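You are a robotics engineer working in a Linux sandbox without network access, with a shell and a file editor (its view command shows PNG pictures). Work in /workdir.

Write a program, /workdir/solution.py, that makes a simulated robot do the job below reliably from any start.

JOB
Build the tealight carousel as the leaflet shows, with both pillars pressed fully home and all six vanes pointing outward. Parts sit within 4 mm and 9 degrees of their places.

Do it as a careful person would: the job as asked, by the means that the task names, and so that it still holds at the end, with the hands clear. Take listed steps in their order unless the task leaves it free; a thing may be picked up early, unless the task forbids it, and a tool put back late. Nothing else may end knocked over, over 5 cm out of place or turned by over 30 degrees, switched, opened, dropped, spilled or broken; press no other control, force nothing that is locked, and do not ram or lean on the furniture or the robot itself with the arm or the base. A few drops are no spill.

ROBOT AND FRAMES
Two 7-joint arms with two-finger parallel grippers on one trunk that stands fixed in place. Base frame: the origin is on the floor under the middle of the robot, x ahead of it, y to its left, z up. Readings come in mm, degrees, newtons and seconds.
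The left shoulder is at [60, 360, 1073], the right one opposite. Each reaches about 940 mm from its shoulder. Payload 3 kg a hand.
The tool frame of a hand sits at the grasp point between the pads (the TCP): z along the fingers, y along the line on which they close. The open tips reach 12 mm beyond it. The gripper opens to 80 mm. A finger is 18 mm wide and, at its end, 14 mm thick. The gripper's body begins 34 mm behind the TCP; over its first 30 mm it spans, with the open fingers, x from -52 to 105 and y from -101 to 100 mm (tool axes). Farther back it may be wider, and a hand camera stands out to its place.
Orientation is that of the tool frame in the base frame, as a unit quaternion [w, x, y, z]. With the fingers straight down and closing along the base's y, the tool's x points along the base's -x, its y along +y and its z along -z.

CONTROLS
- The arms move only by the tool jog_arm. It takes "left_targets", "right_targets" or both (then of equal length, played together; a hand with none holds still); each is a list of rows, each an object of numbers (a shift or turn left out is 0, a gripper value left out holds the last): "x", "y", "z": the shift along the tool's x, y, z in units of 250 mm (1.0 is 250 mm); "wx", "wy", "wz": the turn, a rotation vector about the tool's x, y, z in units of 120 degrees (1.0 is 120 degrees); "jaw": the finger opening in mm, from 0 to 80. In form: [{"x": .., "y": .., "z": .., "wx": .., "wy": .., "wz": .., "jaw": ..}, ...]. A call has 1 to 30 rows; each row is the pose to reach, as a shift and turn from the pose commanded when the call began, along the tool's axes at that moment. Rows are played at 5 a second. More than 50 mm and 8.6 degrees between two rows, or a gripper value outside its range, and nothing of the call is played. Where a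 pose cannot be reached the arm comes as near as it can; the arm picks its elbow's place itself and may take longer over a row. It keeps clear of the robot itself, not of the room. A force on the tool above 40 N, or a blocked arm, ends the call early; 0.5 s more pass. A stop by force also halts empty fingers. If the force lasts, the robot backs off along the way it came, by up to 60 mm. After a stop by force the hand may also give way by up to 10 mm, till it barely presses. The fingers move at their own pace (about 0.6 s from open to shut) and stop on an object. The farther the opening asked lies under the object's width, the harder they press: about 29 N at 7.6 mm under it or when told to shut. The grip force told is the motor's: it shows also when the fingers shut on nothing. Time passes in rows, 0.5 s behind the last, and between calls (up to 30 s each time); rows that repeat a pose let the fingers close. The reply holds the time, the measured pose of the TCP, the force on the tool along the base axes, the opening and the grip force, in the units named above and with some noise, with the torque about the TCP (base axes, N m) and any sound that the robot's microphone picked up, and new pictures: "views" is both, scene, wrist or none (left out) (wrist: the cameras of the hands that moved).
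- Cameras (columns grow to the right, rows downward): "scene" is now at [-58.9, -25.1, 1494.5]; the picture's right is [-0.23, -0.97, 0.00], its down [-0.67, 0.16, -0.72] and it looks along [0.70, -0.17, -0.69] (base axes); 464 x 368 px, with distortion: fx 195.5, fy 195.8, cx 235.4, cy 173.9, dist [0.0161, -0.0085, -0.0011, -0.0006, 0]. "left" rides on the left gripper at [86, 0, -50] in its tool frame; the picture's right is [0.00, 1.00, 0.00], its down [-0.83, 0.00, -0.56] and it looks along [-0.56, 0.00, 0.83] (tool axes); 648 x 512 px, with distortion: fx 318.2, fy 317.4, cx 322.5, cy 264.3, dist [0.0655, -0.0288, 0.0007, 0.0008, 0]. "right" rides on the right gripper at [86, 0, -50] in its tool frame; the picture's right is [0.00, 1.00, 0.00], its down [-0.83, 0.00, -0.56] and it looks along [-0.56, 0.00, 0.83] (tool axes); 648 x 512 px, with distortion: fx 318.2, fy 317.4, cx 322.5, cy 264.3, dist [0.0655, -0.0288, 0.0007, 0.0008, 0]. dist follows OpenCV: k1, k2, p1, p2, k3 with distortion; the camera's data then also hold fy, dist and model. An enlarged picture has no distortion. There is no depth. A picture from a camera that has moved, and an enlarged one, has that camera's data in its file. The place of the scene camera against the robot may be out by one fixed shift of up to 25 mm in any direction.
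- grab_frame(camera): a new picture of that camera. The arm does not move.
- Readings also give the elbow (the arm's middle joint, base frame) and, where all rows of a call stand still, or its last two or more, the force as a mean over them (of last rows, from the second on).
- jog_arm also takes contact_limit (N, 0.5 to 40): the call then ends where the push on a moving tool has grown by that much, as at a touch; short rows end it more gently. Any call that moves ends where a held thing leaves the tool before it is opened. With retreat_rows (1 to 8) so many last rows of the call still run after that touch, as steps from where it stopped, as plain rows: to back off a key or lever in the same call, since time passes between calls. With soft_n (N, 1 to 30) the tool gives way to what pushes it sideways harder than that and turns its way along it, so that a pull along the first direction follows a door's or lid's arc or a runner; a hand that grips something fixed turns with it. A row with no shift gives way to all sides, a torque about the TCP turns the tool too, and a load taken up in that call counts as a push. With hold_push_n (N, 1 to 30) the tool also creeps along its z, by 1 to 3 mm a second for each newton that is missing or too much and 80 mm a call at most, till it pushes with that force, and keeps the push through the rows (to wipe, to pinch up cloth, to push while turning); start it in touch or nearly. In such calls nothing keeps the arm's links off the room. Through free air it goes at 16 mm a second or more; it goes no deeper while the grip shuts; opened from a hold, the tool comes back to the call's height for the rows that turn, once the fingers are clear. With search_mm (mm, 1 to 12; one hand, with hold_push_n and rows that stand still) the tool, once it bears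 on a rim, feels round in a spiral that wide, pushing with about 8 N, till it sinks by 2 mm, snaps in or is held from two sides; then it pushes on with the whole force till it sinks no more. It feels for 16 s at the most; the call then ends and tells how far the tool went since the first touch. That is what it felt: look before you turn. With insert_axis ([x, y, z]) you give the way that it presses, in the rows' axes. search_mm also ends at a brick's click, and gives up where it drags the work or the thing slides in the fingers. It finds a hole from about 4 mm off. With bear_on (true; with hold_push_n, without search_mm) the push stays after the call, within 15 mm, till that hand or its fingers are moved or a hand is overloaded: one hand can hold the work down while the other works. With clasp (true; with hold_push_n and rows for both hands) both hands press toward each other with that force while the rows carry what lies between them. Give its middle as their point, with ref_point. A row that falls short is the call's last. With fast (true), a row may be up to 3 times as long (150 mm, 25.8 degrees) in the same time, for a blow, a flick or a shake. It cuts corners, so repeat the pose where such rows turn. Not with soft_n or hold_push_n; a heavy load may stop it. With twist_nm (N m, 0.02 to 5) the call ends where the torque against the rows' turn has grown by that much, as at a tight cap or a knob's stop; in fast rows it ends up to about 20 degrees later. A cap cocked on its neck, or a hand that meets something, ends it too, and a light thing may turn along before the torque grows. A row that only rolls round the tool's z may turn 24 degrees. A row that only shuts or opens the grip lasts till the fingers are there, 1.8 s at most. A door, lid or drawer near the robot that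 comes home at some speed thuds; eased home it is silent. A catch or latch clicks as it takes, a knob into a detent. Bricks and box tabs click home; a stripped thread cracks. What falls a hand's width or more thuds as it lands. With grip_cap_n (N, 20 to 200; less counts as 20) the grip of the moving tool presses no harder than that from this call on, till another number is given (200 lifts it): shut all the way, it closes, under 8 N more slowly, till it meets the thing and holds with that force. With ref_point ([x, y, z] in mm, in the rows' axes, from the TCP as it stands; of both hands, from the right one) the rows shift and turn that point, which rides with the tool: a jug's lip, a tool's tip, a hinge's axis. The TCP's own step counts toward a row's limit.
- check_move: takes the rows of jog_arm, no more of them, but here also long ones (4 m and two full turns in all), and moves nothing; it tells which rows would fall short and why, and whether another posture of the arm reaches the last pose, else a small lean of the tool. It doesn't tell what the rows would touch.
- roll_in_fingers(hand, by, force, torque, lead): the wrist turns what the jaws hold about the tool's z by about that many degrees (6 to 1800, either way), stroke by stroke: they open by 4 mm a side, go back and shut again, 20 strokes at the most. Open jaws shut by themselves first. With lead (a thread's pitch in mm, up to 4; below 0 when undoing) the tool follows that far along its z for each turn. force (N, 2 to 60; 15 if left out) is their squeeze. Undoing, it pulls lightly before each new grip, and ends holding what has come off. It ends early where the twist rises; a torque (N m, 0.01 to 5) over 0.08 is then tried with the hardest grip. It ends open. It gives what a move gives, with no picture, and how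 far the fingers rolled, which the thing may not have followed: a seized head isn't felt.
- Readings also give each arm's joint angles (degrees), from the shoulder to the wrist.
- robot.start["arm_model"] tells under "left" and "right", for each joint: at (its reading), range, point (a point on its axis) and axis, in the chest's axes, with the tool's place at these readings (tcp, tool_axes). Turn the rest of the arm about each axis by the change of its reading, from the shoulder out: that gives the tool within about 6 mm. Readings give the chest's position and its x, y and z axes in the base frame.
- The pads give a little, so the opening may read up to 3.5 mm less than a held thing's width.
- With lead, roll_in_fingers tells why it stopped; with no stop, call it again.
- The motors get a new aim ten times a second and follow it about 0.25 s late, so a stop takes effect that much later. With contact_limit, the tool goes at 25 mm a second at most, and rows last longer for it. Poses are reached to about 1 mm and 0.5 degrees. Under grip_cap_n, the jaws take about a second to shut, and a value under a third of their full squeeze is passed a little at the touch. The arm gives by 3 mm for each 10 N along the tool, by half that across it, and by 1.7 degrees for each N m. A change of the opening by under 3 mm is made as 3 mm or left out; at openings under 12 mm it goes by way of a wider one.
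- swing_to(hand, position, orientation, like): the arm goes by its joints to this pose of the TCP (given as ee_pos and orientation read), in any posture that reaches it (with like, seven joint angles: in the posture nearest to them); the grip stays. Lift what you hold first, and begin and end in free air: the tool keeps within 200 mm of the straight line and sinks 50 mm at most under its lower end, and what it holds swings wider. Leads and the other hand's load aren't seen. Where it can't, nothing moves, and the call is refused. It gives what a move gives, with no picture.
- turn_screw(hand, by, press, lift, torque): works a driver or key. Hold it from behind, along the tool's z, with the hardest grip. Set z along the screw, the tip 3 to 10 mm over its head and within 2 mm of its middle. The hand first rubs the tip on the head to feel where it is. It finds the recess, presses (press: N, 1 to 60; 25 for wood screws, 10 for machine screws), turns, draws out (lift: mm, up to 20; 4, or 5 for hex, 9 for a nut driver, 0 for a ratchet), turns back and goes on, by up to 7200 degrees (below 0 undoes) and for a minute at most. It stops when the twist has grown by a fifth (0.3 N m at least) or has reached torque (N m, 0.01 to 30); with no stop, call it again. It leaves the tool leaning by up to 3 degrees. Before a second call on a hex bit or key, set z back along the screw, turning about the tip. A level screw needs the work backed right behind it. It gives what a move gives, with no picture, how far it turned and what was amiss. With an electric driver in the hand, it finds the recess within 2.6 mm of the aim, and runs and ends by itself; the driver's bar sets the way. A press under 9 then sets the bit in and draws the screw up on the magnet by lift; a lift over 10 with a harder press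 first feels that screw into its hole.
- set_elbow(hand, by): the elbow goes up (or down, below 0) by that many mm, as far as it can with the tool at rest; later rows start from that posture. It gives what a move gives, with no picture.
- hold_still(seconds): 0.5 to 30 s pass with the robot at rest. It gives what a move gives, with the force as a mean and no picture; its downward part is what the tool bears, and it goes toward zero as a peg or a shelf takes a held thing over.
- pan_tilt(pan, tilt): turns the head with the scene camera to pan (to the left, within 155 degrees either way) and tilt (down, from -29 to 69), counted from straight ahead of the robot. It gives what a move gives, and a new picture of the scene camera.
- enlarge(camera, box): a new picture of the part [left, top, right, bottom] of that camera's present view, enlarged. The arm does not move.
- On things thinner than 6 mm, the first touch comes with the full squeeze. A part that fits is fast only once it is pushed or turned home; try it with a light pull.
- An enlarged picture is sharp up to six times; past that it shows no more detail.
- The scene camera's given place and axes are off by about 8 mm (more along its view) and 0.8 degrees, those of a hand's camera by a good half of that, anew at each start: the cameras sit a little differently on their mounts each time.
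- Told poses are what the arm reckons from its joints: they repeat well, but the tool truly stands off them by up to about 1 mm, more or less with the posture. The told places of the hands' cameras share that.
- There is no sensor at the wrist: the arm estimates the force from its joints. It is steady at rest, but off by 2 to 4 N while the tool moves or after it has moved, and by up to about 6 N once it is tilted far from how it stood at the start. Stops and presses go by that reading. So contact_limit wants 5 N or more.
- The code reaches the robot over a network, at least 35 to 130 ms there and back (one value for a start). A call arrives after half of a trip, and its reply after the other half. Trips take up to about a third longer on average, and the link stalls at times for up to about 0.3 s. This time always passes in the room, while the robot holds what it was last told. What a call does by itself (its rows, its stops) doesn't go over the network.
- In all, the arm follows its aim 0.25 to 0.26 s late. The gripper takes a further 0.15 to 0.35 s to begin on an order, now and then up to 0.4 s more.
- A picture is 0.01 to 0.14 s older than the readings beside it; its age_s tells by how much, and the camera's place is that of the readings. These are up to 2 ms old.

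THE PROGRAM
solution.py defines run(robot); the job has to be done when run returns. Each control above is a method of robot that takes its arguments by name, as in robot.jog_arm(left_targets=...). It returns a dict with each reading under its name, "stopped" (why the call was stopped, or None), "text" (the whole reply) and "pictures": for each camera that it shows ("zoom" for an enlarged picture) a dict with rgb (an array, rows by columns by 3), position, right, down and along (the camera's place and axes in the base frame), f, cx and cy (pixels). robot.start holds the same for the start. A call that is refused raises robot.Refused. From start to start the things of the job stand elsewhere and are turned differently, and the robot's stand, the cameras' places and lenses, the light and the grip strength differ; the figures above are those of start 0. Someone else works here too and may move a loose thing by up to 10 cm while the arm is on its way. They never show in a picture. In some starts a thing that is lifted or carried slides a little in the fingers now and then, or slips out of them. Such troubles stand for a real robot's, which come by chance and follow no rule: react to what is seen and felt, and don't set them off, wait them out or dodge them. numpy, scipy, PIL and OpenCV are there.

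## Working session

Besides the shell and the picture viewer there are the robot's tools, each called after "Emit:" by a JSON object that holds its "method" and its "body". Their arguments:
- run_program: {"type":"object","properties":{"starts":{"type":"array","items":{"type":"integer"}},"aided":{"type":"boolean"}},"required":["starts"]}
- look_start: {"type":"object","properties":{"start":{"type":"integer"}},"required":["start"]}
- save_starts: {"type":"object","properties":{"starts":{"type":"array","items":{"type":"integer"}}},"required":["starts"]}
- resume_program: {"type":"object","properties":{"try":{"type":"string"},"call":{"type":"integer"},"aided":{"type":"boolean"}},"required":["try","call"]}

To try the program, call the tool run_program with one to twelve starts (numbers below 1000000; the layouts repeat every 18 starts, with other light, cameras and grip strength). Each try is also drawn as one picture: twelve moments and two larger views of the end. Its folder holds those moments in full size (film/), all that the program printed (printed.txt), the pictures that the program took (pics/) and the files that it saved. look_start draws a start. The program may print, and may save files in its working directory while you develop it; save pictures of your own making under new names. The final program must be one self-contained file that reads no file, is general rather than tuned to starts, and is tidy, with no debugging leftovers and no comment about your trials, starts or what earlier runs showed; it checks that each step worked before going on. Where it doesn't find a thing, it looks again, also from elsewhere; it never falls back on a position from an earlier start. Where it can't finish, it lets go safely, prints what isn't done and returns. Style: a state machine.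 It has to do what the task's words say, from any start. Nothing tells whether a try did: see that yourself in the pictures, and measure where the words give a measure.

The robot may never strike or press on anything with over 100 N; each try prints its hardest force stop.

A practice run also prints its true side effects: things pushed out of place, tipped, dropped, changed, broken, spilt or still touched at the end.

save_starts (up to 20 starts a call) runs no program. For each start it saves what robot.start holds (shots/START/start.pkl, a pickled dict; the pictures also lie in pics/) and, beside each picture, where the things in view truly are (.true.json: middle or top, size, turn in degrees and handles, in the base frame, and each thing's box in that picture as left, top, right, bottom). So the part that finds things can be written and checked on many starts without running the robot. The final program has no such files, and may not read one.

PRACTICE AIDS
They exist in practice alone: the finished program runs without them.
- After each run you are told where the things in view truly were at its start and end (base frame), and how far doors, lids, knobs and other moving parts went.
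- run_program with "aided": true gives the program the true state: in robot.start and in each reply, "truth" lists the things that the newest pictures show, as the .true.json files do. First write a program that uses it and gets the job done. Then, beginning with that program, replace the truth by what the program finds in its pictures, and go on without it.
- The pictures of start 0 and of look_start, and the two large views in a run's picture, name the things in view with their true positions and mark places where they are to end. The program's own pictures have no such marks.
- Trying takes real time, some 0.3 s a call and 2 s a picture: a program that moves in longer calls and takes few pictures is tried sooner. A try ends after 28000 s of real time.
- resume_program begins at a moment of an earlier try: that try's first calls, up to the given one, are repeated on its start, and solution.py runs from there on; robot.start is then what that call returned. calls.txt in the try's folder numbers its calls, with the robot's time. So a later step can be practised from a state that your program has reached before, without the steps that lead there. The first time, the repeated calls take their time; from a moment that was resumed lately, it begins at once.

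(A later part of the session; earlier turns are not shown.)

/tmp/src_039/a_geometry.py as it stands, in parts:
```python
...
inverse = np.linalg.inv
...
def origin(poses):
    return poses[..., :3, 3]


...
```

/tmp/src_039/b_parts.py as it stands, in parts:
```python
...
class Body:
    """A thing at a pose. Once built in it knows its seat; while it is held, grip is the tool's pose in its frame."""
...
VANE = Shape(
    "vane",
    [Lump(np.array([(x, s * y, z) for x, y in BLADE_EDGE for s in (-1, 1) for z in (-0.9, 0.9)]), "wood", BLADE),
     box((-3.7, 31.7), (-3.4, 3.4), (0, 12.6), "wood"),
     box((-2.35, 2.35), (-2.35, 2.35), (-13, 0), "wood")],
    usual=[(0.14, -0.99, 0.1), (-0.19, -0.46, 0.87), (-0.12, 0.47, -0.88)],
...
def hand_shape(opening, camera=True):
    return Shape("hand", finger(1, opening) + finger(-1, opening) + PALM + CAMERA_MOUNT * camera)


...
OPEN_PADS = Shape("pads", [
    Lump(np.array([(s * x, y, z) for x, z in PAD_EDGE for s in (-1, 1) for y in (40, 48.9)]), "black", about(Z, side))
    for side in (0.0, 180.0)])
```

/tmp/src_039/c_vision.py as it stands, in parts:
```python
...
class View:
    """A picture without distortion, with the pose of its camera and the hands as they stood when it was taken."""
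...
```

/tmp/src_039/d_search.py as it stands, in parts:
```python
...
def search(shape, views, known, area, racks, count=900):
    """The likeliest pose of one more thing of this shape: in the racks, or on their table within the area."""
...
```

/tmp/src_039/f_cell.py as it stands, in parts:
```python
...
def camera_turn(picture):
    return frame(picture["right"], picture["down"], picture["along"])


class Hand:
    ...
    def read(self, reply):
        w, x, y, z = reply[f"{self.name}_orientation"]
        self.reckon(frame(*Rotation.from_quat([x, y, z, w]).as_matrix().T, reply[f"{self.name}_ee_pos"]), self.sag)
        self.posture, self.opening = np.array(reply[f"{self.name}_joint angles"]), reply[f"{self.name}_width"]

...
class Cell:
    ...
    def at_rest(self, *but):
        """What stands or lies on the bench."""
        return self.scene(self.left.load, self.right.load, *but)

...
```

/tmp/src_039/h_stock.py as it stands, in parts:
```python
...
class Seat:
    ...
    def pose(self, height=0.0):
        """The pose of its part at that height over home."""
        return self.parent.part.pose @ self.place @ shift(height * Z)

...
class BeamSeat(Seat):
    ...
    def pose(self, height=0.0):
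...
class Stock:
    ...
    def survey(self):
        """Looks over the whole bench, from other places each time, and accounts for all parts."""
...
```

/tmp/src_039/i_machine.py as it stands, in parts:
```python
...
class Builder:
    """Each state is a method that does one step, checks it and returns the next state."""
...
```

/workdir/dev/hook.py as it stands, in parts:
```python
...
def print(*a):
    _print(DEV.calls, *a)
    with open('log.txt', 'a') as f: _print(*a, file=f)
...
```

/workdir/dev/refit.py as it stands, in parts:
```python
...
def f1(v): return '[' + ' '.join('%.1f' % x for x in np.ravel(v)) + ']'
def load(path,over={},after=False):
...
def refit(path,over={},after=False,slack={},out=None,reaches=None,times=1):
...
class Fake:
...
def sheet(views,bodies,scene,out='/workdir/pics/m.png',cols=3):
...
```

Emit:
{"method": "run_program", "body": {"starts": [91,92,93,94,95,96,97,98,99,100,101,102]}}

```text
start 91: the program ran to its end; ended at 1382 s after 876 calls; force stops 0; side effects: none; picture: runs/039_start91/film.png
truly, at the start (base frame, mm): carousel base middle [816.0, -241.0, 755.0], turned -92.0 degrees; scented tealight middle [605.0, -87.0, 748.0], turned -11.0 degrees; scented tealight middle [594.0, 126.0, 748.0], turned 168.0 degrees; scented tealight middle [895.0, -98.0, 748.0], turned -179.0 degrees; scented tealight middle [656.0, -326.0, 748.0], turned -99.0 degrees; finial middle [676.0, -194.0, 753.0], turned 128.0 degrees; fir tree middle [715.0, -101.0, 772.0], turned -178.0 degrees; finial middle [728.0, -371.0, 753.0], turned -12.0 degrees; fir tree middle [787.0, 105.0, 772.0], turned 104.0 degrees; turntable middle [851.0, 61.0, 833.0], turned 45.0 degrees; cross beam middle [590.0, -228.0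, 745.0], turned -96.0 degrees; rotor hub middle [678.0, 43.0, 760.0], turned 94.0 degrees; vane middle [572.0, -453.0, 746.0], turned -104.0 degrees; vane middle [672.0, -453.0, 764.0], turned -90.0 degrees; vane middle [724.0, -453.0, 764.0], turned -90.0 degrees; vane middle [776.0, -453.0, 764.0], turned -90.0 degrees
truly, at the end (base frame, mm): carousel base middle [816.0, -241.0, 755.0], turned -92.0 degrees; scented tealight middle [878.0, -204.0, 772.0], turned -55.0 degrees; scented tealight middle [757.0, -199.0, 772.0], turned 150.0 degrees; scented tealight middle [875.0, -283.0, 772.0], turned 132.0 degrees; scented tealight middle [753.0, -279.0, 772.0], turned -104.0 degrees; finial middle [818.0, -169.0, 915.0], turned 112.0 degrees; fir tree middle [845.0, -241.0, 802.0], turned -72.0 degrees; finial middle [813.0, -313.0, 915.0], turned -19.0 degrees; fir tree middle [786.0, -242.0, 802.0], turned 168.0 degrees; turntable middle [816.0, -242.0, 849.0], turned -89.0 degrees; cross beam middle [815.0, -241.0, 897.0], turned -92.0 degrees; rotor hub middle [816.0, -241.0, 958.0], turned 88.0 degrees; vane middle [758.0, -272.0, 954.0], turned -152.0 degrees; vane middle [814.0, -307.0, 954.0], turned -92.0 degrees; vane middle [871.0, -276.0, 954.0], turned -32.0 degrees; vane middle [873.0, -210.0, 954.0], turned 28.0 degrees
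The carousel is built.

start 92: the program ran to its end; ended at 1523 s after 992 calls; force stops 0; side effects: none; picture: runs/039_start92/film.png
truly, at the start (base frame, mm): carousel base middle [818.0, -261.0, 755.0], turned 83.0 degrees; scented tealight middle [648.0, -100.0, 748.0], turned 48.0 degrees; scented tealight middle [705.0, 44.0, 748.0], turned -167.0 degrees; scented tealight middle [637.0, 114.0, 748.0], turned -112.0 degrees; scented tealight middle [573.0, -88.0, 748.0], turned 51.0 degrees; finial middle [658.0, -348.0, 753.0], turned 1.0 degrees; fir tree middle [775.0, -93.0, 772.0], turned -16.0 degrees; finial middle [563.0, -227.0, 753.0], turned -26.0 degrees; fir tree middle [841.0, 38.0, 772.0], turned -147.0 degrees; turntable middle [863.0, -131.0, 833.0], turned -169.0 degrees; cross beam middle [616.0, -236.0, 745.0], turned -99.0 degrees; rotor hub middle [621.0, 7.0, 760.0], turned -87.0 degrees; vane middle [581.0, -344.0, 750.0], turned 62.0 degrees; vane middle [672.0, -453.0, 764.0], turned -90.0 degrees; vane middle [724.0, -453.0, 764.0], turned -90.0 degrees; vane middle [776.0, -453.0, 764.0], turned -90.0 degrees
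truly, at the end (base frame, mm): carousel base middle [818.0, -261.0, 755.0], turned 83.0 degrees; scented tealight middle [873.0, -309.0, 772.0], turned -50.0 degrees; scented tealight middle [763.0, -213.0, 772.0], turned -57.0 degrees; scented tealight middle [883.0, -229.0, 772.0], turned -52.0 degrees; scented tealight middle [753.0, -293.0, 772.0], turned 24.0 degrees; finial middle [810.0, -333.0, 915.0], turned 0.0 degrees; fir tree middle [848.0, -266.0, 802.0], turned 27.0 degrees; finial middle [828.0, -190.0, 915.0], turned -40.0 degrees; fir tree middle [789.0, -256.0, 802.0], turned 74.0 degrees; turntable middle [819.0, -261.0, 849.0], turned 80.0 degrees; cross beam middle [819.0, -261.0, 897.0], turned -97.0 degrees; rotor hub middle [820.0, -262.0, 958.0], turned -98.0 degrees; vane middle [759.0, -286.0, 954.0], turned -158.0 degrees; vane middle [768.0, -222.0, 955.0], turned 142.0 degrees; vane middle [871.0, -301.0, 953.0], turned -38.0 degrees; vane middle [880.0, -237.0, 954.0], turned 22.0 degrees
While in state 'approach': the tealight is not where it was.
The carousel is built.

start 93: the program ran to its end; ended at 1443 s after 908 calls; force stops 0; side effects: none; picture: runs/039_start93/film.png
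truly, at the start (base frame, mm): carousel base middle [818.0, -257.0, 755.0], turned -86.0 degrees; scented tealight middle [598.0, -118.0, 748.0], turned -86.0 degrees; scented tealight middle [720.0, -113.0, 748.0], turned 5.0 degrees; scented tealight middle [864.0, -107.0, 748.0], turned -105.0 degrees; scented tealight middle [674.0, -202.0, 748.0], turned -94.0 degrees; finial middle [620.0, -377.0, 753.0], turned -106.0 degrees; fir tree middle [740.0, 95.0, 772.0], turned 40.0 degrees; finial middle [683.0, -258.0, 753.0], turned 0.0 degrees; fir tree middle [667.0, 81.0, 772.0], turned -179.0 degrees; turntable middle [843.0, 65.0, 833.0], turned 92.0 degrees; cross beam middle [603.0, -247.0, 745.0], turned -96.0 degrees; rotor hub middle [617.0, -20.0, 760.0], turned -118.0 degrees; vane middle [621.0, -560.0, 750.0], turned -79.0 degrees; vane middle [727.0, -563.0, 750.0], turned -20.0 degrees; vane middle [724.0, -453.0, 764.0], turned -90.0 degrees; vane middle [776.0, -453.0, 764.0], turned -90.0 degrees
truly, at the end (base frame, mm): carousel base middle [818.0, -257.0, 755.0], turned -86.0 degrees; scented tealight middle [877.0, -213.0, 772.0], turned 45.0 degrees; scented tealight middle [882.0, -293.0, 772.0], turned -55.0 degrees; scented tealight middle [755.0, -221.0, 772.0], turned -57.0 degrees; scented tealight middle [760.0, -301.0, 772.0], turned -112.0 degrees; finial middle [815.0, -185.0, 915.0], turned -101.0 degrees; fir tree middle [848.0, -255.0, 802.0], turned -161.0 degrees; finial middle [824.0, -329.0, 915.0], turned 89.0 degrees; fir tree middle [789.0, -258.0, 802.0], turned 166.0 degrees; turntable middle [819.0, -257.0, 849.0], turned -87.0 degrees; cross beam middle [819.0, -257.0, 897.0], turned -86.0 degrees; rotor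 hub middle [820.0, -257.0, 958.0], turned -145.0 degrees; vane middle [873.0, -220.0, 953.0], turned 35.0 degrees; vane middle [814.0, -192.0, 954.0], turned 95.0 degrees; vane middle [766.0, -295.0, 955.0], turned -145.0 degrees; vane middle [825.0, -322.0, 954.0], turned -85.0 degrees
While in state 'approach': the finial is not where it was.
The carousel is built.

start 94: the program ran to its end; ended at 1635 s after 998 calls; force stops 0; side effects: none; picture: runs/039_start94/film.png
truly, at the start (base frame, mm): carousel base middle [813.0, -252.0, 755.0], turned -97.0 degrees; scented tealight middle [604.0, -128.0, 748.0], turned 100.0 degrees; scented tealight middle [683.0, -104.0, 748.0], turned -80.0 degrees; scented tealight middle [741.0, -100.0, 748.0], turned -93.0 degrees; scented tealight middle [665.0, -170.0, 748.0], turned -83.0 degrees; finial middle [564.0, 42.0, 753.0], turned 144.0 degrees; fir tree middle [886.0, 60.0, 772.0], turned 138.0 degrees; finial middle [667.0, -306.0, 753.0], turned 83.0 degrees; fir tree middle [632.0, -1.0, 772.0], turned 64.0 degrees; turntable middle [841.0, -111.0, 833.0], turned -154.0 degrees; cross beam middle [604.0, -257.0, 745.0], turned -94.0 degrees; rotor hub middle [633.0, 65.0, 760.0], turned 89.0 degrees; vane middle [620.0, -453.0, 764.0], turned -90.0 degrees; vane middle [573.0, -211.0, 745.0], turned 34.0 degrees; vane middle [760.0, -525.0, 750.0], turned -88.0 degrees; vane middle [621.0, -567.0, 750.0], turned -4.0 degrees
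truly, at the end (base frame, mm): carousel base middle [813.0, -252.0, 755.0], turned -97.0 degrees; scented tealight middle [879.0, -220.0, 772.0], turned 60.0 degrees; scented tealight middle [868.0, -299.0, 772.0], turned -160.0 degrees; scented tealight middle [757.0, -204.0, 772.0], turned -9.0 degrees; scented tealight middle [747.0, -284.0, 772.0], turned -93.0 degrees; finial middle [822.0, -181.0, 915.0], turned 140.0 degrees; fir tree middle [783.0, -247.0, 802.0], turned -176.0 degrees; finial middle [804.0, -324.0, 915.0], turned 61.0 degrees; fir tree middle [842.0, -257.0, 802.0], turned -80.0 degrees; turntable middle [813.0, -252.0, 849.0], turned 81.0 degrees; cross beam middle [813.0, -252.0, 897.0], turned -97.0 degrees; rotor hub middle [813.0, -252.0, 958.0], turned 84.0 degrees; vane middle [760.0, -214.0, 954.0], turned 144.0 degrees; vane middle [753.0, -279.0, 954.0], turned -156.0 degrees; vane middle [865.0, -291.0, 954.0], turned -36.0 degrees; vane middle [872.0, -226.0, 954.0], turned 24.0 degrees
While in state 'grasp': the right fingers stand at 0.0 mm, not on the tealight.
The carousel is built.

start 95: the program ran to its end; ended at 1612 s after 994 calls; force stops 0; side effects: none; picture: runs/039_start95/film.png
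truly, at the start (base frame, mm): carousel base middle [817.0, -201.0, 755.0], turned -88.0 degrees; scented tealight middle [741.0, -38.0, 748.0], turned -118.0 degrees; scented tealight middle [855.0, -63.0, 748.0], turned 6.0 degrees; scented tealight middle [857.0, 132.0, 748.0], turned -86.0 degrees; scented tealight middle [769.0, 145.0, 748.0], turned -15.0 degrees; finial middle [643.0, -253.0, 753.0], turned 122.0 degrees; fir tree middle [564.0, 96.0, 772.0], turned -112.0 degrees; finial middle [651.0, -69.0, 753.0], turned 33.0 degrees; fir tree middle [596.0, 13.0, 772.0], turned -79.0 degrees; turntable middle [865.0, 25.0, 848.0], turned -90.0 degrees; cross beam middle [594.0, -136.0, 745.0], turned -101.0 degrees; rotor hub middle [645.0, 136.0, 760.0], turned 130.0 degrees; vane middle [655.0, -496.0, 750.0], turned 50.0 degrees; vane middle [631.0, -297.0, 750.0], turned 166.0 degrees; vane middle [619.0, -202.0, 750.0], turned 179.0 degrees; vane middle [776.0, -404.0, 764.0], turned -90.0 degrees
truly, at the end (base frame, mm): carousel base middle [817.0, -201.0, 755.0], turned -88.0 degrees; scented tealight middle [755.0, -163.0, 772.0], turned -176.0 degrees; scented tealight middle [879.0, -239.0, 772.0], turned -46.0 degrees; scented tealight middle [876.0, -160.0, 772.0], turned -86.0 degrees; scented tealight middle [758.0, -243.0, 772.0], turned 156.0 degrees; finial middle [819.0, -273.0, 915.0], turned 174.0 degrees; fir tree middle [787.0, -204.0, 802.0], turned 126.0 degrees; finial middle [815.0, -129.0, 915.0], turned 27.0 degrees; fir tree middle [846.0, -198.0, 802.0], turned 127.0 degrees; turntable middle [817.0, -201.0, 849.0], turned 95.0 degrees; cross beam middle [817.0, -201.0, 897.0], turned -88.0 degrees; rotor hub middle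 [816.0, -202.0, 958.0], turned 91.0 degrees; vane middle [874.0, -233.0, 954.0], turned -29.0 degrees; vane middle [818.0, -267.0, 954.0], turned -89.0 degrees; vane middle [759.0, -170.0, 954.0], turned 151.0 degrees; vane middle [760.0, -235.0, 954.0], turned -149.0 degrees
The carousel is built.

start 96: the program ran to its end; ended at 1475 s after 948 calls; force stops 0; side effects: none; picture: runs/039_start96/film.png
truly, at the start (base frame, mm): carousel base middle [811.0, -263.0, 755.0], turned -91.0 degrees; scented tealight middle [668.0, -266.0, 748.0], turned -57.0 degrees; scented tealight middle [599.0, 112.0, 748.0], turned 157.0 degrees; scented tealight middle [646.0, -78.0, 748.0], turned -17.0 degrees; scented tealight middle [650.0, -195.0, 748.0], turned -76.0 degrees; finial middle [737.0, -104.0, 753.0], turned -166.0 degrees; fir tree middle [909.0, 101.0, 772.0], turned 63.0 degrees; finial middle [562.0, -49.0, 753.0], turned 53.0 degrees; fir tree middle [748.0, 69.0, 772.0], turned 39.0 degrees; turntable middle [859.0, -107.0, 833.0], turned 131.0 degrees; cross beam middle [595.0, -241.0, 745.0], turned -88.0 degrees; rotor hub middle [611.0, 34.0, 760.0], turned -174.0 degrees; vane middle [620.0, -453.0, 764.0], turned -90.0 degrees; vane middle [671.0, -509.0, 750.0], turned -103.0 degrees; vane middle [724.0, -453.0, 764.0], turned -90.0 degrees; vane middle [636.0, -367.0, 750.0], turned -30.0 degrees
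truly, at the end (base frame, mm): carousel base middle [811.0, -263.0, 755.0], turned -91.0 degrees; scented tealight middle [871.0, -305.0, 772.0], turned -86.0 degrees; scented tealight middle [751.0, -222.0, 772.0], turned 135.0 degrees; scented tealight middle [750.0, -301.0, 772.0], turned -64.0 degrees; scented tealight middle [873.0, -224.0, 772.0], turned -139.0 degrees; finial middle [811.0, -335.0, 915.0], turned -86.0 degrees; fir tree middle [782.0, -261.0, 802.0], turned 133.0 degrees; finial middle [814.0, -190.0, 915.0], turned 99.0 degrees; fir tree middle [841.0, -265.0, 802.0], turned -137.0 degrees; turntable middle [812.0, -262.0, 849.0], turned 87.0 degrees; cross beam middle [812.0, -262.0, 897.0], turned -91.0 degrees; rotor hub middle [813.0, -262.0, 958.0], turned 149.0 degrees; vane middle [756.0, -294.0, 954.0], turned -151.0 degrees; vane middle [812.0, -328.0, 954.0], turned -91.0 degrees; vane middle [757.0, -229.0, 954.0], turned 149.0 degrees; vane middle [869.0, -296.0, 954.0], turned -31.0 degrees
While in state 'grasp': the right fingers stand at 0.0 mm, not on the tealight.
The carousel is built.

start 97: the program ran to its end; ended at 2077 s after 1298 calls; force stops 0; side effects: none; picture: runs/039_start97/film.png
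truly, at the start (base frame, mm): carousel base middle [814.0, -245.0, 755.0], turned -90.0 degrees; scented tealight middle [761.0, -99.0, 748.0], turned -173.0 degrees; scented tealight middle [645.0, -286.0, 748.0], turned 131.0 degrees; scented tealight middle [818.0, 60.0, 748.0], turned -51.0 degrees; scented tealight middle [669.0, -102.0, 748.0], turned -79.0 degrees; finial middle [637.0, -607.0, 753.0], turned 48.0 degrees; fir tree middle [627.0, 123.0, 772.0], turned -30.0 degrees; finial middle [631.0, -362.0, 753.0], turned 157.0 degrees; fir tree middle [716.0, 50.0, 772.0], turned 122.0 degrees; turntable middle [865.0, -25.0, 848.0], turned -90.0 degrees; cross beam middle [580.0, -223.0, 745.0], turned -87.0 degrees; rotor hub middle [609.0, -12.0, 760.0], turned -111.0 degrees; vane middle [620.0, -453.0, 764.0], turned -90.0 degrees; vane middle [672.0, -453.0, 764.0], turned -90.0 degrees; vane middle [724.0, -453.0, 764.0], turned -90.0 degrees; vane middle [774.0, -522.0, 750.0], turned -109.0 degrees
truly, at the end (base frame, mm): carousel base middle [814.0, -245.0, 755.0], turned -90.0 degrees; scented tealight middle [875.0, -205.0, 772.0], turned 131.0 degrees; scented tealight middle [753.0, -204.0, 772.0], turned 118.0 degrees; scented tealight middle [752.0, -284.0, 772.0], turned 13.0 degrees; scented tealight middle [875.0, -285.0, 772.0], turned -163.0 degrees; finial middle [815.0, -172.0, 915.0], turned -145.0 degrees; fir tree middle [844.0, -244.0, 802.0], turned 25.0 degrees; finial middle [814.0, -316.0, 915.0], turned -175.0 degrees; fir tree middle [785.0, -244.0, 802.0], turned 124.0 degrees; turntable middle [814.0, -244.0, 849.0], turned 90.0 degrees; cross beam middle [814.0, -244.0, 897.0], turned -90.0 degrees; rotor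 hub middle [816.0, -243.0, 958.0], turned -149.0 degrees; vane middle [758.0, -211.0, 956.0], turned 151.0 degrees; vane middle [817.0, -308.0, 955.0], turned -89.0 degrees; vane middle [872.0, -275.0, 952.0], turned -29.0 degrees; vane middle [814.0, -178.0, 953.0], turned 91.0 degrees
While in state 'single_out': there is no way to get at a vane.
While in state 'single_out': there is no way to get at a vane.
While in state 'single_out': there is no way to get at a vane.
While in state 'single_out': there is no way to get at a vane.
While in state 'single_out': there is no way to get at a vane.
While in state 'single_out': there is no way to get at a vane.
While in state 'single_out': there is no way to get at a vane.
While in state 'single_out': there is no way to get at a vane.
While in state 'single_out': there is no way to get at a vane.
While in state 'single_out': there is no way to get at a vane.
While in state 'single_out': there is no way to get at a vane.
While in state 'single_out': there is no way to get at a vane.
While in state 'single_out': there is no way to get at a vane.
While in state 'single_out': there is no way to get at a vane.
Not in place: vane.

start 98: the program ran to its end; ended at 1466 s after 957 calls; force stops 0; side effects: none; picture: runs/039_start98/film.png
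truly, at the start (base frame, mm): carousel base middle [822.0, -254.0, 755.0], turned -92.0 degrees; scented tealight middle [672.0, -302.0, 748.0], turned 174.0 degrees; scented tealight middle [679.0, 78.0, 748.0], turned 25.0 degrees; scented tealight middle [747.0, -105.0, 748.0], turned -122.0 degrees; scented tealight middle [657.0, -201.0, 748.0], turned -90.0 degrees; finial middle [635.0, -106.0, 753.0], turned 0.0 degrees; fir tree middle [785.0, 49.0, 772.0], turned 72.0 degrees; finial middle [735.0, 60.0, 753.0], turned 74.0 degrees; fir tree middle [583.0, 98.0, 772.0], turned -3.0 degrees; turntable middle [865.0, -25.0, 848.0], turned -90.0 degrees; cross beam middle [573.0, -239.0, 745.0], turned 91.0 degrees; rotor hub middle [623.0, -9.0, 760.0], turned -100.0 degrees; vane middle [582.0, -455.0, 757.0], turned 38.0 degrees; vane middle [672.0, -453.0, 764.0], turned -90.0 degrees; vane middle [599.0, -196.0, 746.0], turned 80.0 degrees; vane middle [776.0, -453.0, 764.0], turned -90.0 degrees
truly, at the end (base frame, mm): carousel base middle [822.0, -254.0, 755.0], turned -92.0 degrees; scented tealight middle [759.0, -291.0, 772.0], turned 170.0 degrees; scented tealight middle [762.0, -211.0, 772.0], turned 29.0 degrees; scented tealight middle [881.0, -297.0, 772.0], turned 180.0 degrees; scented tealight middle [885.0, -216.0, 772.0], turned 33.0 degrees; finial middle [819.0, -325.0, 915.0], turned -25.0 degrees; fir tree middle [852.0, -256.0, 802.0], turned -84.0 degrees; finial middle [826.0, -182.0, 915.0], turned 102.0 degrees; fir tree middle [792.0, -251.0, 802.0], turned -162.0 degrees; turntable middle [822.0, -254.0, 849.0], turned 85.0 degrees; cross beam middle [823.0, -253.0, 897.0], turned 87.0 degrees; rotor hub middle [822.0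, -254.0, 958.0], turned -153.0 degrees; vane middle [764.0, -283.0, 954.0], turned -153.0 degrees; vane middle [819.0, -319.0, 954.0], turned -93.0 degrees; vane middle [768.0, -218.0, 954.0], turned 147.0 degrees; vane middle [877.0, -290.0, 954.0], turned -33.0 degrees
While in state 'approach': the beam is not where it was.
The carousel is built.

start 99: the program ran to its end; ended at 1398 s after 915 calls; force stops 0; side effects: none; picture: runs/039_start99/film.png
truly, at the start (base frame, mm): carousel base middle [773.0, -239.0, 755.0], turned -86.0 degrees; scented tealight middle [583.0, -80.0, 748.0], turned 107.0 degrees; scented tealight middle [728.0, 55.0, 748.0], turned -107.0 degrees; scented tealight middle [658.0, -91.0, 748.0], turned 43.0 degrees; scented tealight middle [641.0, 41.0, 748.0], turned 74.0 degrees; finial middle [741.0, -102.0, 753.0], turned -99.0 degrees; fir tree middle [621.0, 139.0, 772.0], turned 17.0 degrees; finial middle [784.0, -376.0, 753.0], turned 65.0 degrees; fir tree middle [608.0, -18.0, 772.0], turned 158.0 degrees; turntable middle [869.0, -110.0, 833.0], turned -31.0 degrees; cross beam middle [587.0, -206.0, 745.0], turned -94.0 degrees; rotor hub middle [881.0, 68.0, 760.0], turned 156.0 degrees; vane middle [830.0, -583.0, 750.0], turned -35.0 degrees; vane middle [672.0, -453.0, 764.0], turned -90.0 degrees; vane middle [562.0, -321.0, 750.0], turned 74.0 degrees; vane middle [776.0, -453.0, 764.0], turned -90.0 degrees
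truly, at the end (base frame, mm): carousel base middle [773.0, -239.0, 755.0], turned -86.0 degrees; scented tealight middle [831.0, -195.0, 772.0], turned 19.0 degrees; scented tealight middle [710.0, -203.0, 772.0], turned 171.0 degrees; scented tealight middle [837.0, -275.0, 772.0], turned -1.0 degrees; scented tealight middle [715.0, -284.0, 772.0], turned 29.0 degrees; finial middle [778.0, -311.0, 915.0], turned -81.0 degrees; fir tree middle [803.0, -237.0, 802.0], turned 103.0 degrees; finial middle [769.0, -167.0, 915.0], turned 63.0 degrees; fir tree middle [743.0, -241.0, 802.0], turned -176.0 degrees; turntable middle [773.0, -239.0, 849.0], turned -86.0 degrees; cross beam middle [774.0, -238.0, 897.0], turned -86.0 degrees; rotor hub middle [774.0, -239.0, 958.0], turned 155.0 degrees; vane middle [768.0, -174.0, 954.0], turned 95.0 degrees; vane middle [779.0, -304.0, 954.0], turned -85.0 degrees; vane middle [827.0, -202.0, 954.0], turned 35.0 degrees; vane middle [720.0, -276.0, 954.0], turned -145.0 degrees
The carousel is built.

start 100: the program ran to its end; ended at 1550 s after 989 calls; force stops 0; side effects: none; picture: runs/039_start100/film.png
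truly, at the start (base frame, mm): carousel base middle [800.0, -245.0, 755.0], turned -90.0 degrees; scented tealight middle [835.0, -92.0, 748.0], turned -179.0 degrees; scented tealight middle [610.0, -64.0, 748.0], turned 151.0 degrees; scented tealight middle [732.0, 81.0, 748.0], turned -6.0 degrees; scented tealight middle [594.0, -370.0, 748.0], turned 10.0 degrees; finial middle [773.0, -368.0, 753.0], turned 64.0 degrees; fir tree middle [672.0, -98.0, 772.0], turned 117.0 degrees; finial middle [714.0, -375.0, 753.0], turned 80.0 degrees; fir tree middle [812.0, 47.0, 772.0], turned -4.0 degrees; turntable middle [931.0, 49.0, 845.0], turned 15.0 degrees; cross beam middle [638.0, -236.0, 745.0], turned -101.0 degrees; rotor hub middle [644.0, 71.0, 760.0], turned -20.0 degrees; vane middle [618.0, -572.0, 750.0], turned -119.0 degrees; vane middle [672.0, -453.0, 764.0], turned -90.0 degrees; vane middle [724.0, -453.0, 764.0], turned -90.0 degrees; vane middle [776.0, -453.0, 764.0], turned -90.0 degrees
truly, at the end (base frame, mm): carousel base middle [800.0, -245.0, 755.0], turned -90.0 degrees; scented tealight middle [739.0, -205.0, 772.0], turned -152.0 degrees; scented tealight middle [862.0, -285.0, 772.0], turned 9.0 degrees; scented tealight middle [861.0, -205.0, 772.0], turned -27.0 degrees; scented tealight middle [739.0, -285.0, 772.0], turned -26.0 degrees; finial middle [801.0, -173.0, 915.0], turned 49.0 degrees; fir tree middle [830.0, -245.0, 802.0], turned -146.0 degrees; finial middle [801.0, -317.0, 915.0], turned 79.0 degrees; fir tree middle [770.0, -245.0, 802.0], turned 35.0 degrees; turntable middle [801.0, -245.0, 849.0], turned 90.0 degrees; cross beam middle [801.0, -244.0, 897.0], turned -90.0 degrees; rotor hub middle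 [801.0, -244.0, 958.0], turned -29.0 degrees; vane middle [857.0, -211.0, 954.0], turned 31.0 degrees; vane middle [745.0, -277.0, 955.0], turned -149.0 degrees; vane middle [802.0, -309.0, 954.0], turned -89.0 degrees; vane middle [858.0, -276.0, 954.0], turned -29.0 degrees
The carousel is built.

start 101: the program ran to its end; ended at 1648 s after 1017 calls; force stops 0; side effects: none; picture: runs/039_start101/film.png
truly, at the start (base frame, mm): carousel base middle [800.0, -245.0, 755.0], turned -90.0 degrees; scented tealight middle [656.0, -325.0, 748.0], turned 38.0 degrees; scented tealight middle [573.0, -52.0, 748.0], turned -157.0 degrees; scented tealight middle [881.0, 82.0, 748.0], turned 137.0 degrees; scented tealight middle [658.0, -172.0, 748.0], turned -80.0 degrees; finial middle [555.0, -321.0, 753.0], turned 18.0 degrees; fir tree middle [642.0, 74.0, 772.0], turned -165.0 degrees; finial middle [810.0, -378.0, 753.0], turned 3.0 degrees; fir tree middle [638.0, -54.0, 772.0], turned 97.0 degrees; turntable middle [865.0, -25.0, 848.0], turned -90.0 degrees; cross beam middle [600.0, -245.0, 745.0], turned -90.0 degrees; rotor hub middle [709.0, -97.0, 760.0], turned -179.0 degrees; vane middle [602.0, -505.0, 750.0], turned -108.0 degrees; vane middle [756.0, -579.0, 750.0], turned 3.0 degrees; vane middle [724.0, -453.0, 764.0], turned -90.0 degrees; vane middle [776.0, -453.0, 764.0], turned -90.0 degrees
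truly, at the end (base frame, mm): carousel base middle [800.0, -245.0, 755.0], turned -90.0 degrees; scented tealight middle [861.0, -205.0, 772.0], turned 150.0 degrees; scented tealight middle [739.0, -205.0, 772.0], turned -149.0 degrees; scented tealight middle [861.0, -285.0, 772.0], turned 61.0 degrees; scented tealight middle [739.0, -285.0, 772.0], turned -90.0 degrees; finial middle [801.0, -316.0, 915.0], turned 45.0 degrees; fir tree middle [771.0, -246.0, 802.0], turned -150.0 degrees; finial middle [801.0, -172.0, 915.0], turned 2.0 degrees; fir tree middle [830.0, -243.0, 802.0], turned -171.0 degrees; turntable middle [801.0, -245.0, 849.0], turned 93.0 degrees; cross beam middle [801.0, -244.0, 897.0], turned -90.0 degrees; rotor hub middle [801.0, -244.0, 958.0], turned 149.0 degrees; vane middle [802.0, -179.0, 954.0], turned 89.0 degrees; vane middle [745.0, -211.0, 954.0], turned 149.0 degrees; vane middle [800.0, -309.0, 954.0], turned -91.0 degrees; vane middle [744.0, -276.0, 954.0], turned -151.0 degrees
The carousel is built.

start 102: the program ran to its end; ended at 1327 s after 889 calls; force stops 0; side effects: none; picture: runs/039_start102/film.png
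truly, at the start (base frame, mm): carousel base middle [823.0, -162.0, 755.0], turned -90.0 degrees; scented tealight middle [625.0, -18.0, 748.0], turned -69.0 degrees; scented tealight middle [769.0, -23.0, 748.0], turned -171.0 degrees; scented tealight middle [580.0, 137.0, 748.0], turned -23.0 degrees; scented tealight middle [668.0, -125.0, 748.0], turned -79.0 degrees; finial middle [617.0, -525.0, 753.0], turned 46.0 degrees; fir tree middle [609.0, 41.0, 772.0], turned -90.0 degrees; finial middle [729.0, -297.0, 753.0], turned 176.0 degrees; fir tree middle [777.0, 67.0, 772.0], turned -14.0 degrees; turntable middle [930.0, 140.0, 833.0], turned -100.0 degrees; cross beam middle [589.0, -196.0, 745.0], turned -85.0 degrees; rotor hub middle [662.0, 108.0, 760.0], turned 92.0 degrees; vane middle [620.0, -403.0, 764.0], turned -90.0 degrees; vane middle [672.0, -403.0, 764.0], turned -90.0 degrees; vane middle [724.0, -403.0, 764.0], turned -90.0 degrees; vane middle [571.0, -281.0, 750.0], turned 74.0 degrees
truly, at the end (base frame, mm): carousel base middle [823.0, -162.0, 755.0], turned -90.0 degrees; scented tealight middle [762.0, -201.0, 772.0], turned -77.0 degrees; scented tealight middle [763.0, -122.0, 772.0], turned -163.0 degrees; scented tealight middle [884.0, -123.0, 772.0], turned -89.0 degrees; scented tealight middle [884.0, -202.0, 772.0], turned -146.0 degrees; finial middle [825.0, -90.0, 915.0], turned -168.0 degrees; fir tree middle [853.0, -163.0, 802.0], turned 121.0 degrees; finial middle [824.0, -234.0, 915.0], turned 168.0 degrees; fir tree middle [794.0, -162.0, 802.0], turned -174.0 degrees; turntable middle [824.0, -162.0, 849.0], turned 89.0 degrees; cross beam middle [824.0, -162.0, 897.0], turned 90.0 degrees; rotor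 hub middle [825.0, -162.0, 958.0], turned 30.0 degrees; vane middle [825.0, -97.0, 954.0], turned 90.0 degrees; vane middle [768.0, -129.0, 954.0], turned 150.0 degrees; vane middle [824.0, -227.0, 954.0], turned -90.0 degrees; vane middle [768.0, -195.0, 954.0], turned -150.0 degrees
The carousel is built.
```

```bash
cd /workdir; ls runs/039_start97 | head; ls runs/039_start97/pics | wc -l; ls runs/039_start97/pics | tail -24; grep -c . runs/039_start97/calls.txt; cat dev/spot.py
```

```text
calls.txt
film
film.png
pics
printed.txt
solution.py
736
956_zoom.json
956_zoom.png
959_zoom.json
959_zoom.png
962_zoom.json
962_zoom.png
968_zoom.json
968_zoom.png
971_zoom.json
971_zoom.png
974_zoom.json
974_zoom.png
978_zoom.json
978_zoom.png
983_zoom.json
983_zoom.png
987_zoom.json
987_zoom.png
991_zoom.json
991_zoom.png
994_zoom.json
994_zoom.png
998_zoom.json
998_zoom.png
1298
"""spot.py RUN x y z [r] [first last]: crops of all pictures that show a spot"""
import sys,glob,json,cv2,numpy as np,os
run=sys.argv[1]; p=np.array(list(map(float,sys.argv[2:5]))); r=float(sys.argv[5]) if len(sys.argv)>5 else 90
lo,hi=(int(sys.argv[6]),int(sys.argv[7])) if len(sys.argv)>7 else (0,9999)
out=[]
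for f in sorted(glob.glob(f'/workdir/runs/{run}/pics/*.json'),key=lambda f:int(os.path.basename(f).split('_')[0])):
    n=int(os.path.basename(f).split('_')[0])
    if not lo<=n<=hi: continue
    j=json.load(open(f)); d=p-j['position']; z=d@j['along']
    if z<30: continue
    u=j['cx']+j['f']*(d@j['right'])/z; v=j['cy']+j['f']*(d@j['down'])/z
    im=cv2.imread(f[:-5]+'.png'); h,w=im.shape[:2]
    if not (0<u<w and 0<v<h): continue
    s=80/(j['f']*r/z); M=np.array([[s,0,80-s*u],[0,s,80-s*v]])
    c=cv2.warpAffine(im,M,(160,160)); cv2.putText(c,str(n),(2,14),0,0.5,(0,255,255),1); out.append(c)
print(len(out))
out=out[-48:]
while len(out)%8: out.append(0*out[0])
cv2.imwrite('/workdir/dev/mont.png',np.vstack([np.hstack(out[i:i+8]) for i in range(0,len(out),8)]))
```

View /workdir/runs/039_start97/film.png

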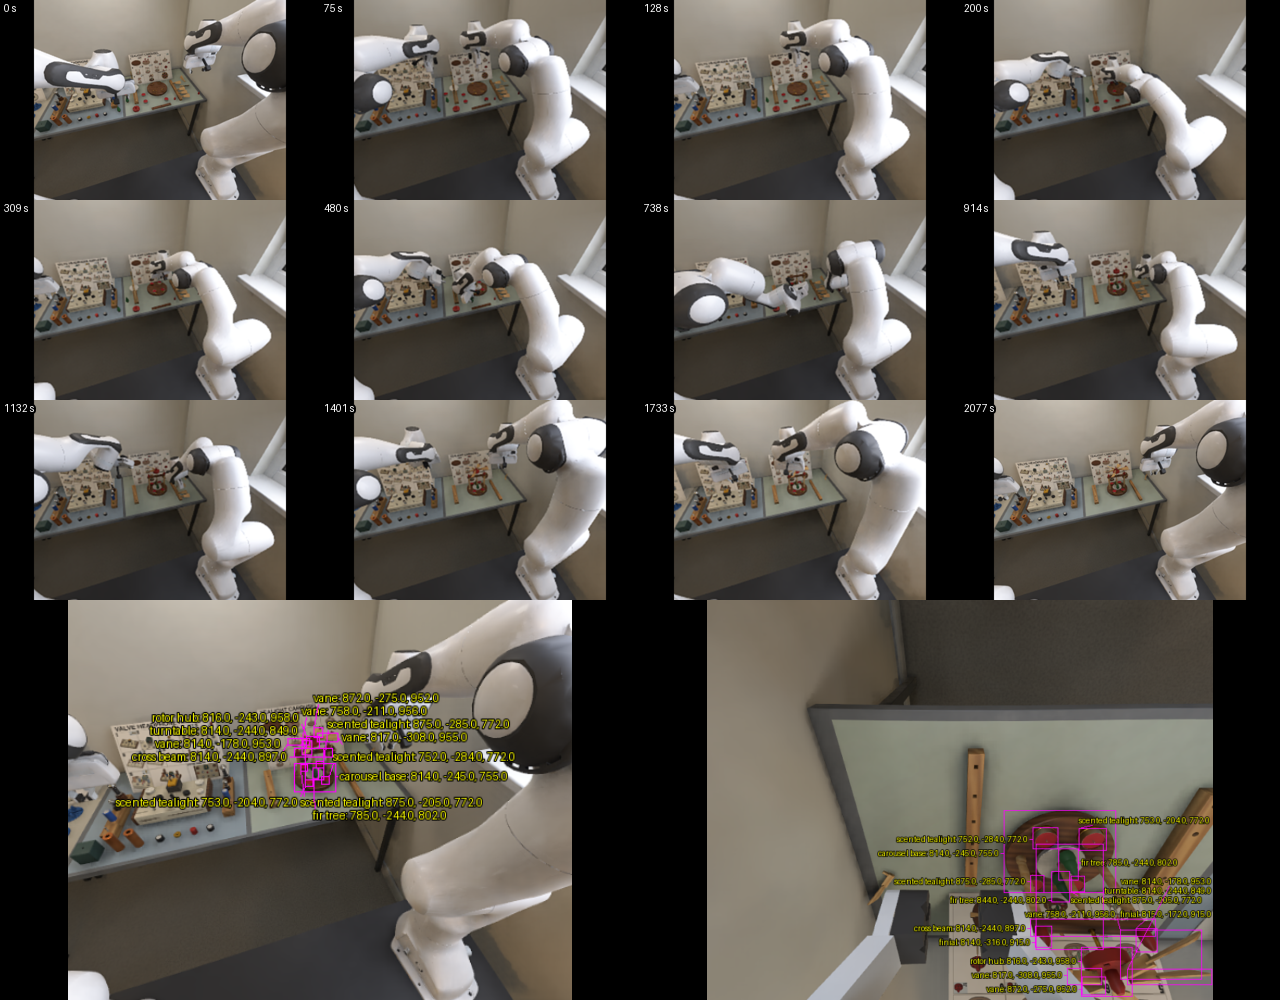

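```bash
cd /workdir; python3 dev/spot.py 039_start97 885 -575 750 85 0 880; awk 'NR>=570 && NR<=860' runs/039_start97/calls.txt | awk '{printf "%s:%s ", $1, substr($4,1,4)}' | fold -w 230
```

```text
61
570:jog_ 571:hold 572:enla 573:enla 574:jog_ 575:jog_ 576:jog_ 577:jog_ 578:swin 579:jog_ 580:hold 581:enla 582:jog_ 583:jog_ 584:jog_ 585:jog_ 586:jog_ 587:jog_ 588:hold 589:enla 590:jog_ 591:swin 592:jog_ 593:hold 594:enla 595:j
og_ 596:hold 597:enla 598:jog_ 599:hold 600:enla 601:jog_ 602:jog_ 603:swin 604:hold 605:enla 606:jog_ 607:hold 608:enla 609:jog_ 610:hold 611:enla 612:jog_ 613:swin 614:hold 615:enla 616:jog_ 617:jog_ 618:swin 619:hold 620:enla 6
21:jog_ 622:jog_ 623:hold 624:enla 625:jog_ 626:jog_ 627:jog_ 628:hold 629:enla 630:jog_ 631:jog_ 632:jog_ 633:jog_ 634:swin 635:jog_ 636:hold 637:enla 638:enla 639:enla 640:jog_ 641:jog_ 642:jog_ 643:jog_ 644:hold 645:enla 646:jo
g_ 647:jog_ 648:jog_ 649:jog_ 650:jog_ 651:hold 652:enla 653:enla 654:enla 655:jog_ 656:jog_ 657:jog_ 658:jog_ 659:hold 660:enla 661:jog_ 662:jog_ 663:hold 664:enla 665:jog_ 666:jog_ 667:jog_ 668:hold 669:enla 670:enla 671:enla 67
2:jog_ 673:hold 674:enla 675:enla 676:jog_ 677:jog_ 678:jog_ 679:hold 680:enla 681:enla 682:jog_ 683:jog_ 684:jog_ 685:hold 686:enla 687:jog_ 688:jog_ 689:jog_ 690:hold 691:enla 692:jog_ 693:jog_ 694:jog_ 695:swin 696:jog_ 697:hol
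d 698:enla 699:jog_ 700:jog_ 701:swin 702:jog_ 703:swin 704:hold 705:enla 706:enla 707:enla 708:jog_ 709:hold 710:enla 711:enla 712:jog_ 713:jog_ 714:jog_ 715:hold 716:enla 717:enla 718:jog_ 719:jog_ 720:jog_ 721:jog_ 722:swin 723
:jog_ 724:hold 725:enla 726:jog_ 727:jog_ 728:jog_ 729:hold 730:enla 731:jog_ 732:swin 733:jog_ 734:hold 735:enla 736:jog_ 737:hold 738:enla 739:enla 740:enla 741:jog_ 742:hold 743:enla 744:enla 745:jog_ 746:hold 747:enla 748:enla
 749:jog_ 750:jog_ 751:jog_ 752:hold 753:enla 754:enla 755:jog_ 756:jog_ 757:jog_ 758:hold 759:enla 760:jog_ 761:jog_ 762:jog_ 763:hold 764:enla 765:jog_ 766:jog_ 767:jog_ 768:swin 769:jog_ 770:jog_ 771:hold 772:enla 773:jog_ 774:
jog_ 775:swin 776:hold 777:enla 778:enla 779:enla 780:jog_ 781:hold 782:enla 783:enla 784:jog_ 785:hold 786:enla 787:enla 788:jog_ 789:jog_ 790:jog_ 791:hold 792:enla 793:enla 794:jog_ 795:jog_ 796:jog_ 797:jog_ 798:swin 799:hold 
800:enla 801:jog_ 802:jog_ 803:jog_ 804:hold 805:enla 806:jog_ 807:jog_ 808:hold 809:enla 810:jog_ 811:swin 812:jog_ 813:hold 814:enla 815:enla 816:enla 817:jog_ 818:hold 819:enla 820:enla 821:jog_ 822:jog_ 823:jog_ 824:hold 825:e
nla 826:enla 827:jog_ 828:hold 829:enla 830:jog_ 831:hold 832:enla 833:jog_ 834:hold 835:enla 836:jog_ 837:swin 838:hold 839:enla 840:jog_ 841:jog_ 842:swin 843:hold 844:enla 845:jog_ 846:hold 847:enla 848:jog_ 849:swin 850:hold 8
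51:enla 852:jog_ 853:hold 854:enla 855:jog_ 856:jog_ 857:swin 858:hold 859:enla 860:jog_ 
```

View /workdir/dev/mont.png

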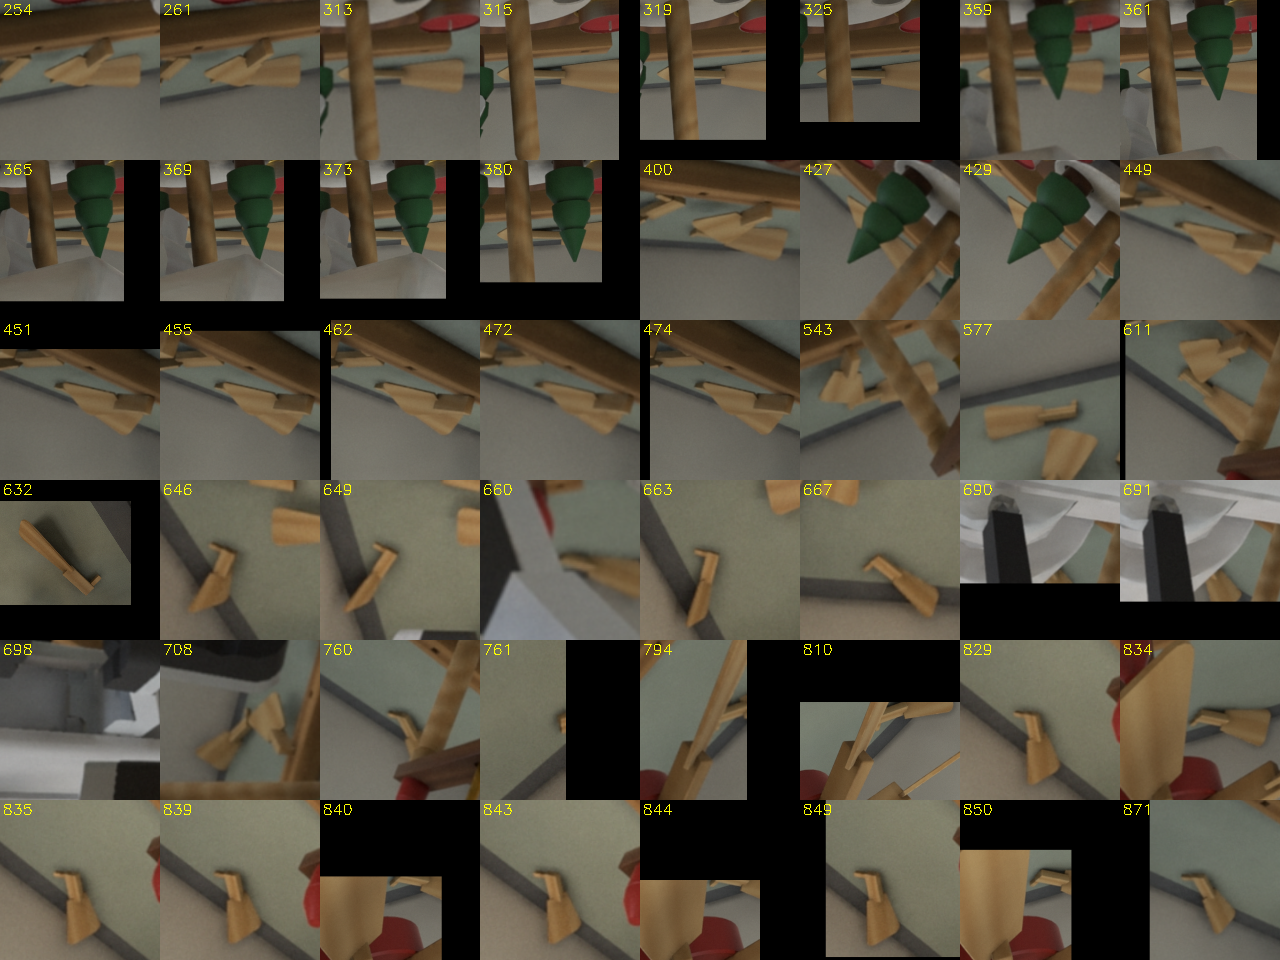

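```bash
cd /workdir; cat > dev/t94.py <<'E'
exec(open('/workdir/dev/refit.py').read())
import json,os
R='/workdir/runs/039_start97/pics/'
nums=sorted(int(f.split('_')[0]) for f in os.listdir(R) if f.endswith('zoom.json'))
st=pickle.load(open('/workdir/shots/7/start.pkl','rb')); b=Builder(Fake(st)); c=b.cell; S=b.stock
def view(n,hand,op=80):
    j=json.load(open(R+'%03d_zoom.json'%n)); j['rgb']=cv2.imread(R+'%03d_zoom.png'%n)[...,::-1]; h=getattr(c,hand)
    cam=camera_turn(j); cam[:3,3]=j['position']; tool=cam@inverse(h.mount)
    v=View(j,cam@h.mount_error,hand,h.cast,[Body(hand_shape(op,False),tool)]); v.pads=Body(OPEN_PADS,tool); v.tool=tool; return v
for n in nums[:10]+[n for n in nums if 625<n<672]:
    j=json.load(open(R+'%03d_zoom.json'%n)); print(n,{k:(np.round(v,2).tolist() if not isinstance(v,str) else v) for k,v in j.items() if k in('position','along','f','camera','of')})
if __name__=='__main__' and len(sys.argv)>1:
    H=['left','right','right','left','left','left','right','right','right']
    sets=[[view(n,h) for n,h in zip(nums[:4],H)],None]
    it=iter([lambda:[view(n,h) for n,h in zip(nums[:4],H)],lambda:[view(n,h) for n,h in zip(nums[4:9],H[4:])]])
    S.overlook=lambda *a:next(it)()
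    S.survey(); print([(p.shape.name,f1(origin(p.pose))) for p in c.parts],f1(origin(c.fixtures[0].pose)))
    vs=[view(n,h) for n,h in ((646,'right'),(649,'right'),(663,'right'),(667,'right'))]
    f=search(VANE,vs,c.at_rest(*[p for p in c.parts if p.shape is VANE and p.pose[1,3]<-540]),np.array([(820,-660),(980,-540.)]),c.fixtures[0].pose)
    print(f[1:],f.pose.round(2))
    pickle.dump(dict(anchor=c.fixtures[0].pose,parts=[(p.shape.name,p.pose) for p in c.parts],after=f.pose,tool=view(632,'right').tool),open('/workdir/dev/s97.pkl','wb'))
    sheet(vs,[Body(VANE,f.pose)],[],'/workdir/dev/mont.png',2)
E
python3 dev/t94.py go
```

```text
3 {'position': [553.4, 180.9, 1099.7], 'along': [0.56, 0.0, -0.83], 'f': 327.0}
7 {'position': [542.7, -159.5, 1099.5], 'along': [0.56, -0.0, -0.83], 'f': 327.0}
10 {'position': [543.4, -380.6, 1099.7], 'along': [0.56, 0.0, -0.83], 'f': 327.0}
14 {'position': [554.4, 0.6, 1099.9], 'along': [0.56, 0.0, -0.83], 'f': 327.0}
21 {'position': [870.2, 128.4, 1118.6], 'along': [-0.33, 0.0, -0.94], 'f': 327.0}
24 {'position': [758.9, 186.1, 1098.0], 'along': [0.0, -0.56, -0.83], 'f': 327.0}
28 {'position': [691.9, -462.2, 1088.4], 'along': [0.56, -0.0, -0.83], 'f': 327.0}
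32 {'position': [755.6, -296.0, 1099.4], 'along': [0.02, -0.56, -0.83], 'f': 327.0}
38 {'position': [765.5, -317.8, 1097.8], 'along': [0.02, 0.56, -0.83], 'f': 327.0}
47 {'position': [799.1, 11.5, 881.5], 'along': [0.12, 0.3, -0.95], 'f': 1076.6}
632 {'position': [903.5, -585.3, 881.9], 'along': [-0.2, 0.16, -0.97], 'f': 618.7}
641 {'position': [556.0, 133.2, 1099.2], 'along': [0.55, 0.14, -0.83], 'f': 327.0}
646 {'position': [521.9, -190.6, 1099.8], 'along': [0.56, 0.01, -0.83], 'f': 327.0}
649 {'position': [540.6, -407.1, 1100.1], 'along': [0.56, 0.03, -0.83], 'f': 327.0}
652 {'position': [585.3, -45.6, 1099.6], 'along': [0.54, 0.15, -0.83], 'f': 327.0}
657 {'position': [863.3, 161.1, 1119.0], 'along': [-0.33, -0.04, -0.94], 'f': 327.0}
660 {'position': [765.4, 168.1, 1099.5], 'along': [-0.16, -0.54, -0.83], 'f': 327.0}
663 {'position': [668.9, -460.2, 1089.6], 'along': [0.53, -0.17, -0.83], 'f': 327.0}
667 {'position': [759.0, -310.5, 1099.5], 'along': [0.04, -0.56, -0.83], 'f': 327.0}
[('base', '[812.7 -245.2 738.9]'), ('pillar', '[689.2 -24.6 762.6]'), ('pillar', '[749.4 -25.1 762.5]'), ('turntable', '[864.8 -25.0 740.0]'), ('hub', '[608.3 -11.7 738.3]'), ('tealight', '[817.5 60.6 738.4]'), ('tealight', '[643.9 -286.3 738.6]'), ('tealight', '[759.7 -98.6 738.4]'), ('tealight', '[667.7 -101.8 738.8]'), ('finial', '[629.6 -362.5 737.8]'), ('finial', '[634.4 -607.9 738.0]'), ('vane', '[722.2 -411.5 763.8]'), ('vane', '[852.6 -568.2 742.8]'), ('vane', '[670.3 -411.4 764.2]'), ('vane', '[827.0 -411.9 762.8]'), ('vane', '[618.5 -411.1 764.3]'), ('vane', '[784.6 -481.7 744.2]'), ('beam', '[578.9 -222.7 738.5]'), ('tree', '[626.2 124.2 739.0]'), ('tree', '[715.1 50.5 738.7]')] [794.3 -24.2 738.2]
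(np.float64(0.9680043639096324), np.float64(0.897038399769268), 0.0) [[   0.8    0.2    0.5  881.7]
 [  -0.6    0.     0.8 -587.4]
 [   0.1   -1.     0.1  742.7]
 [   0.     0.     0.     1. ]]
```

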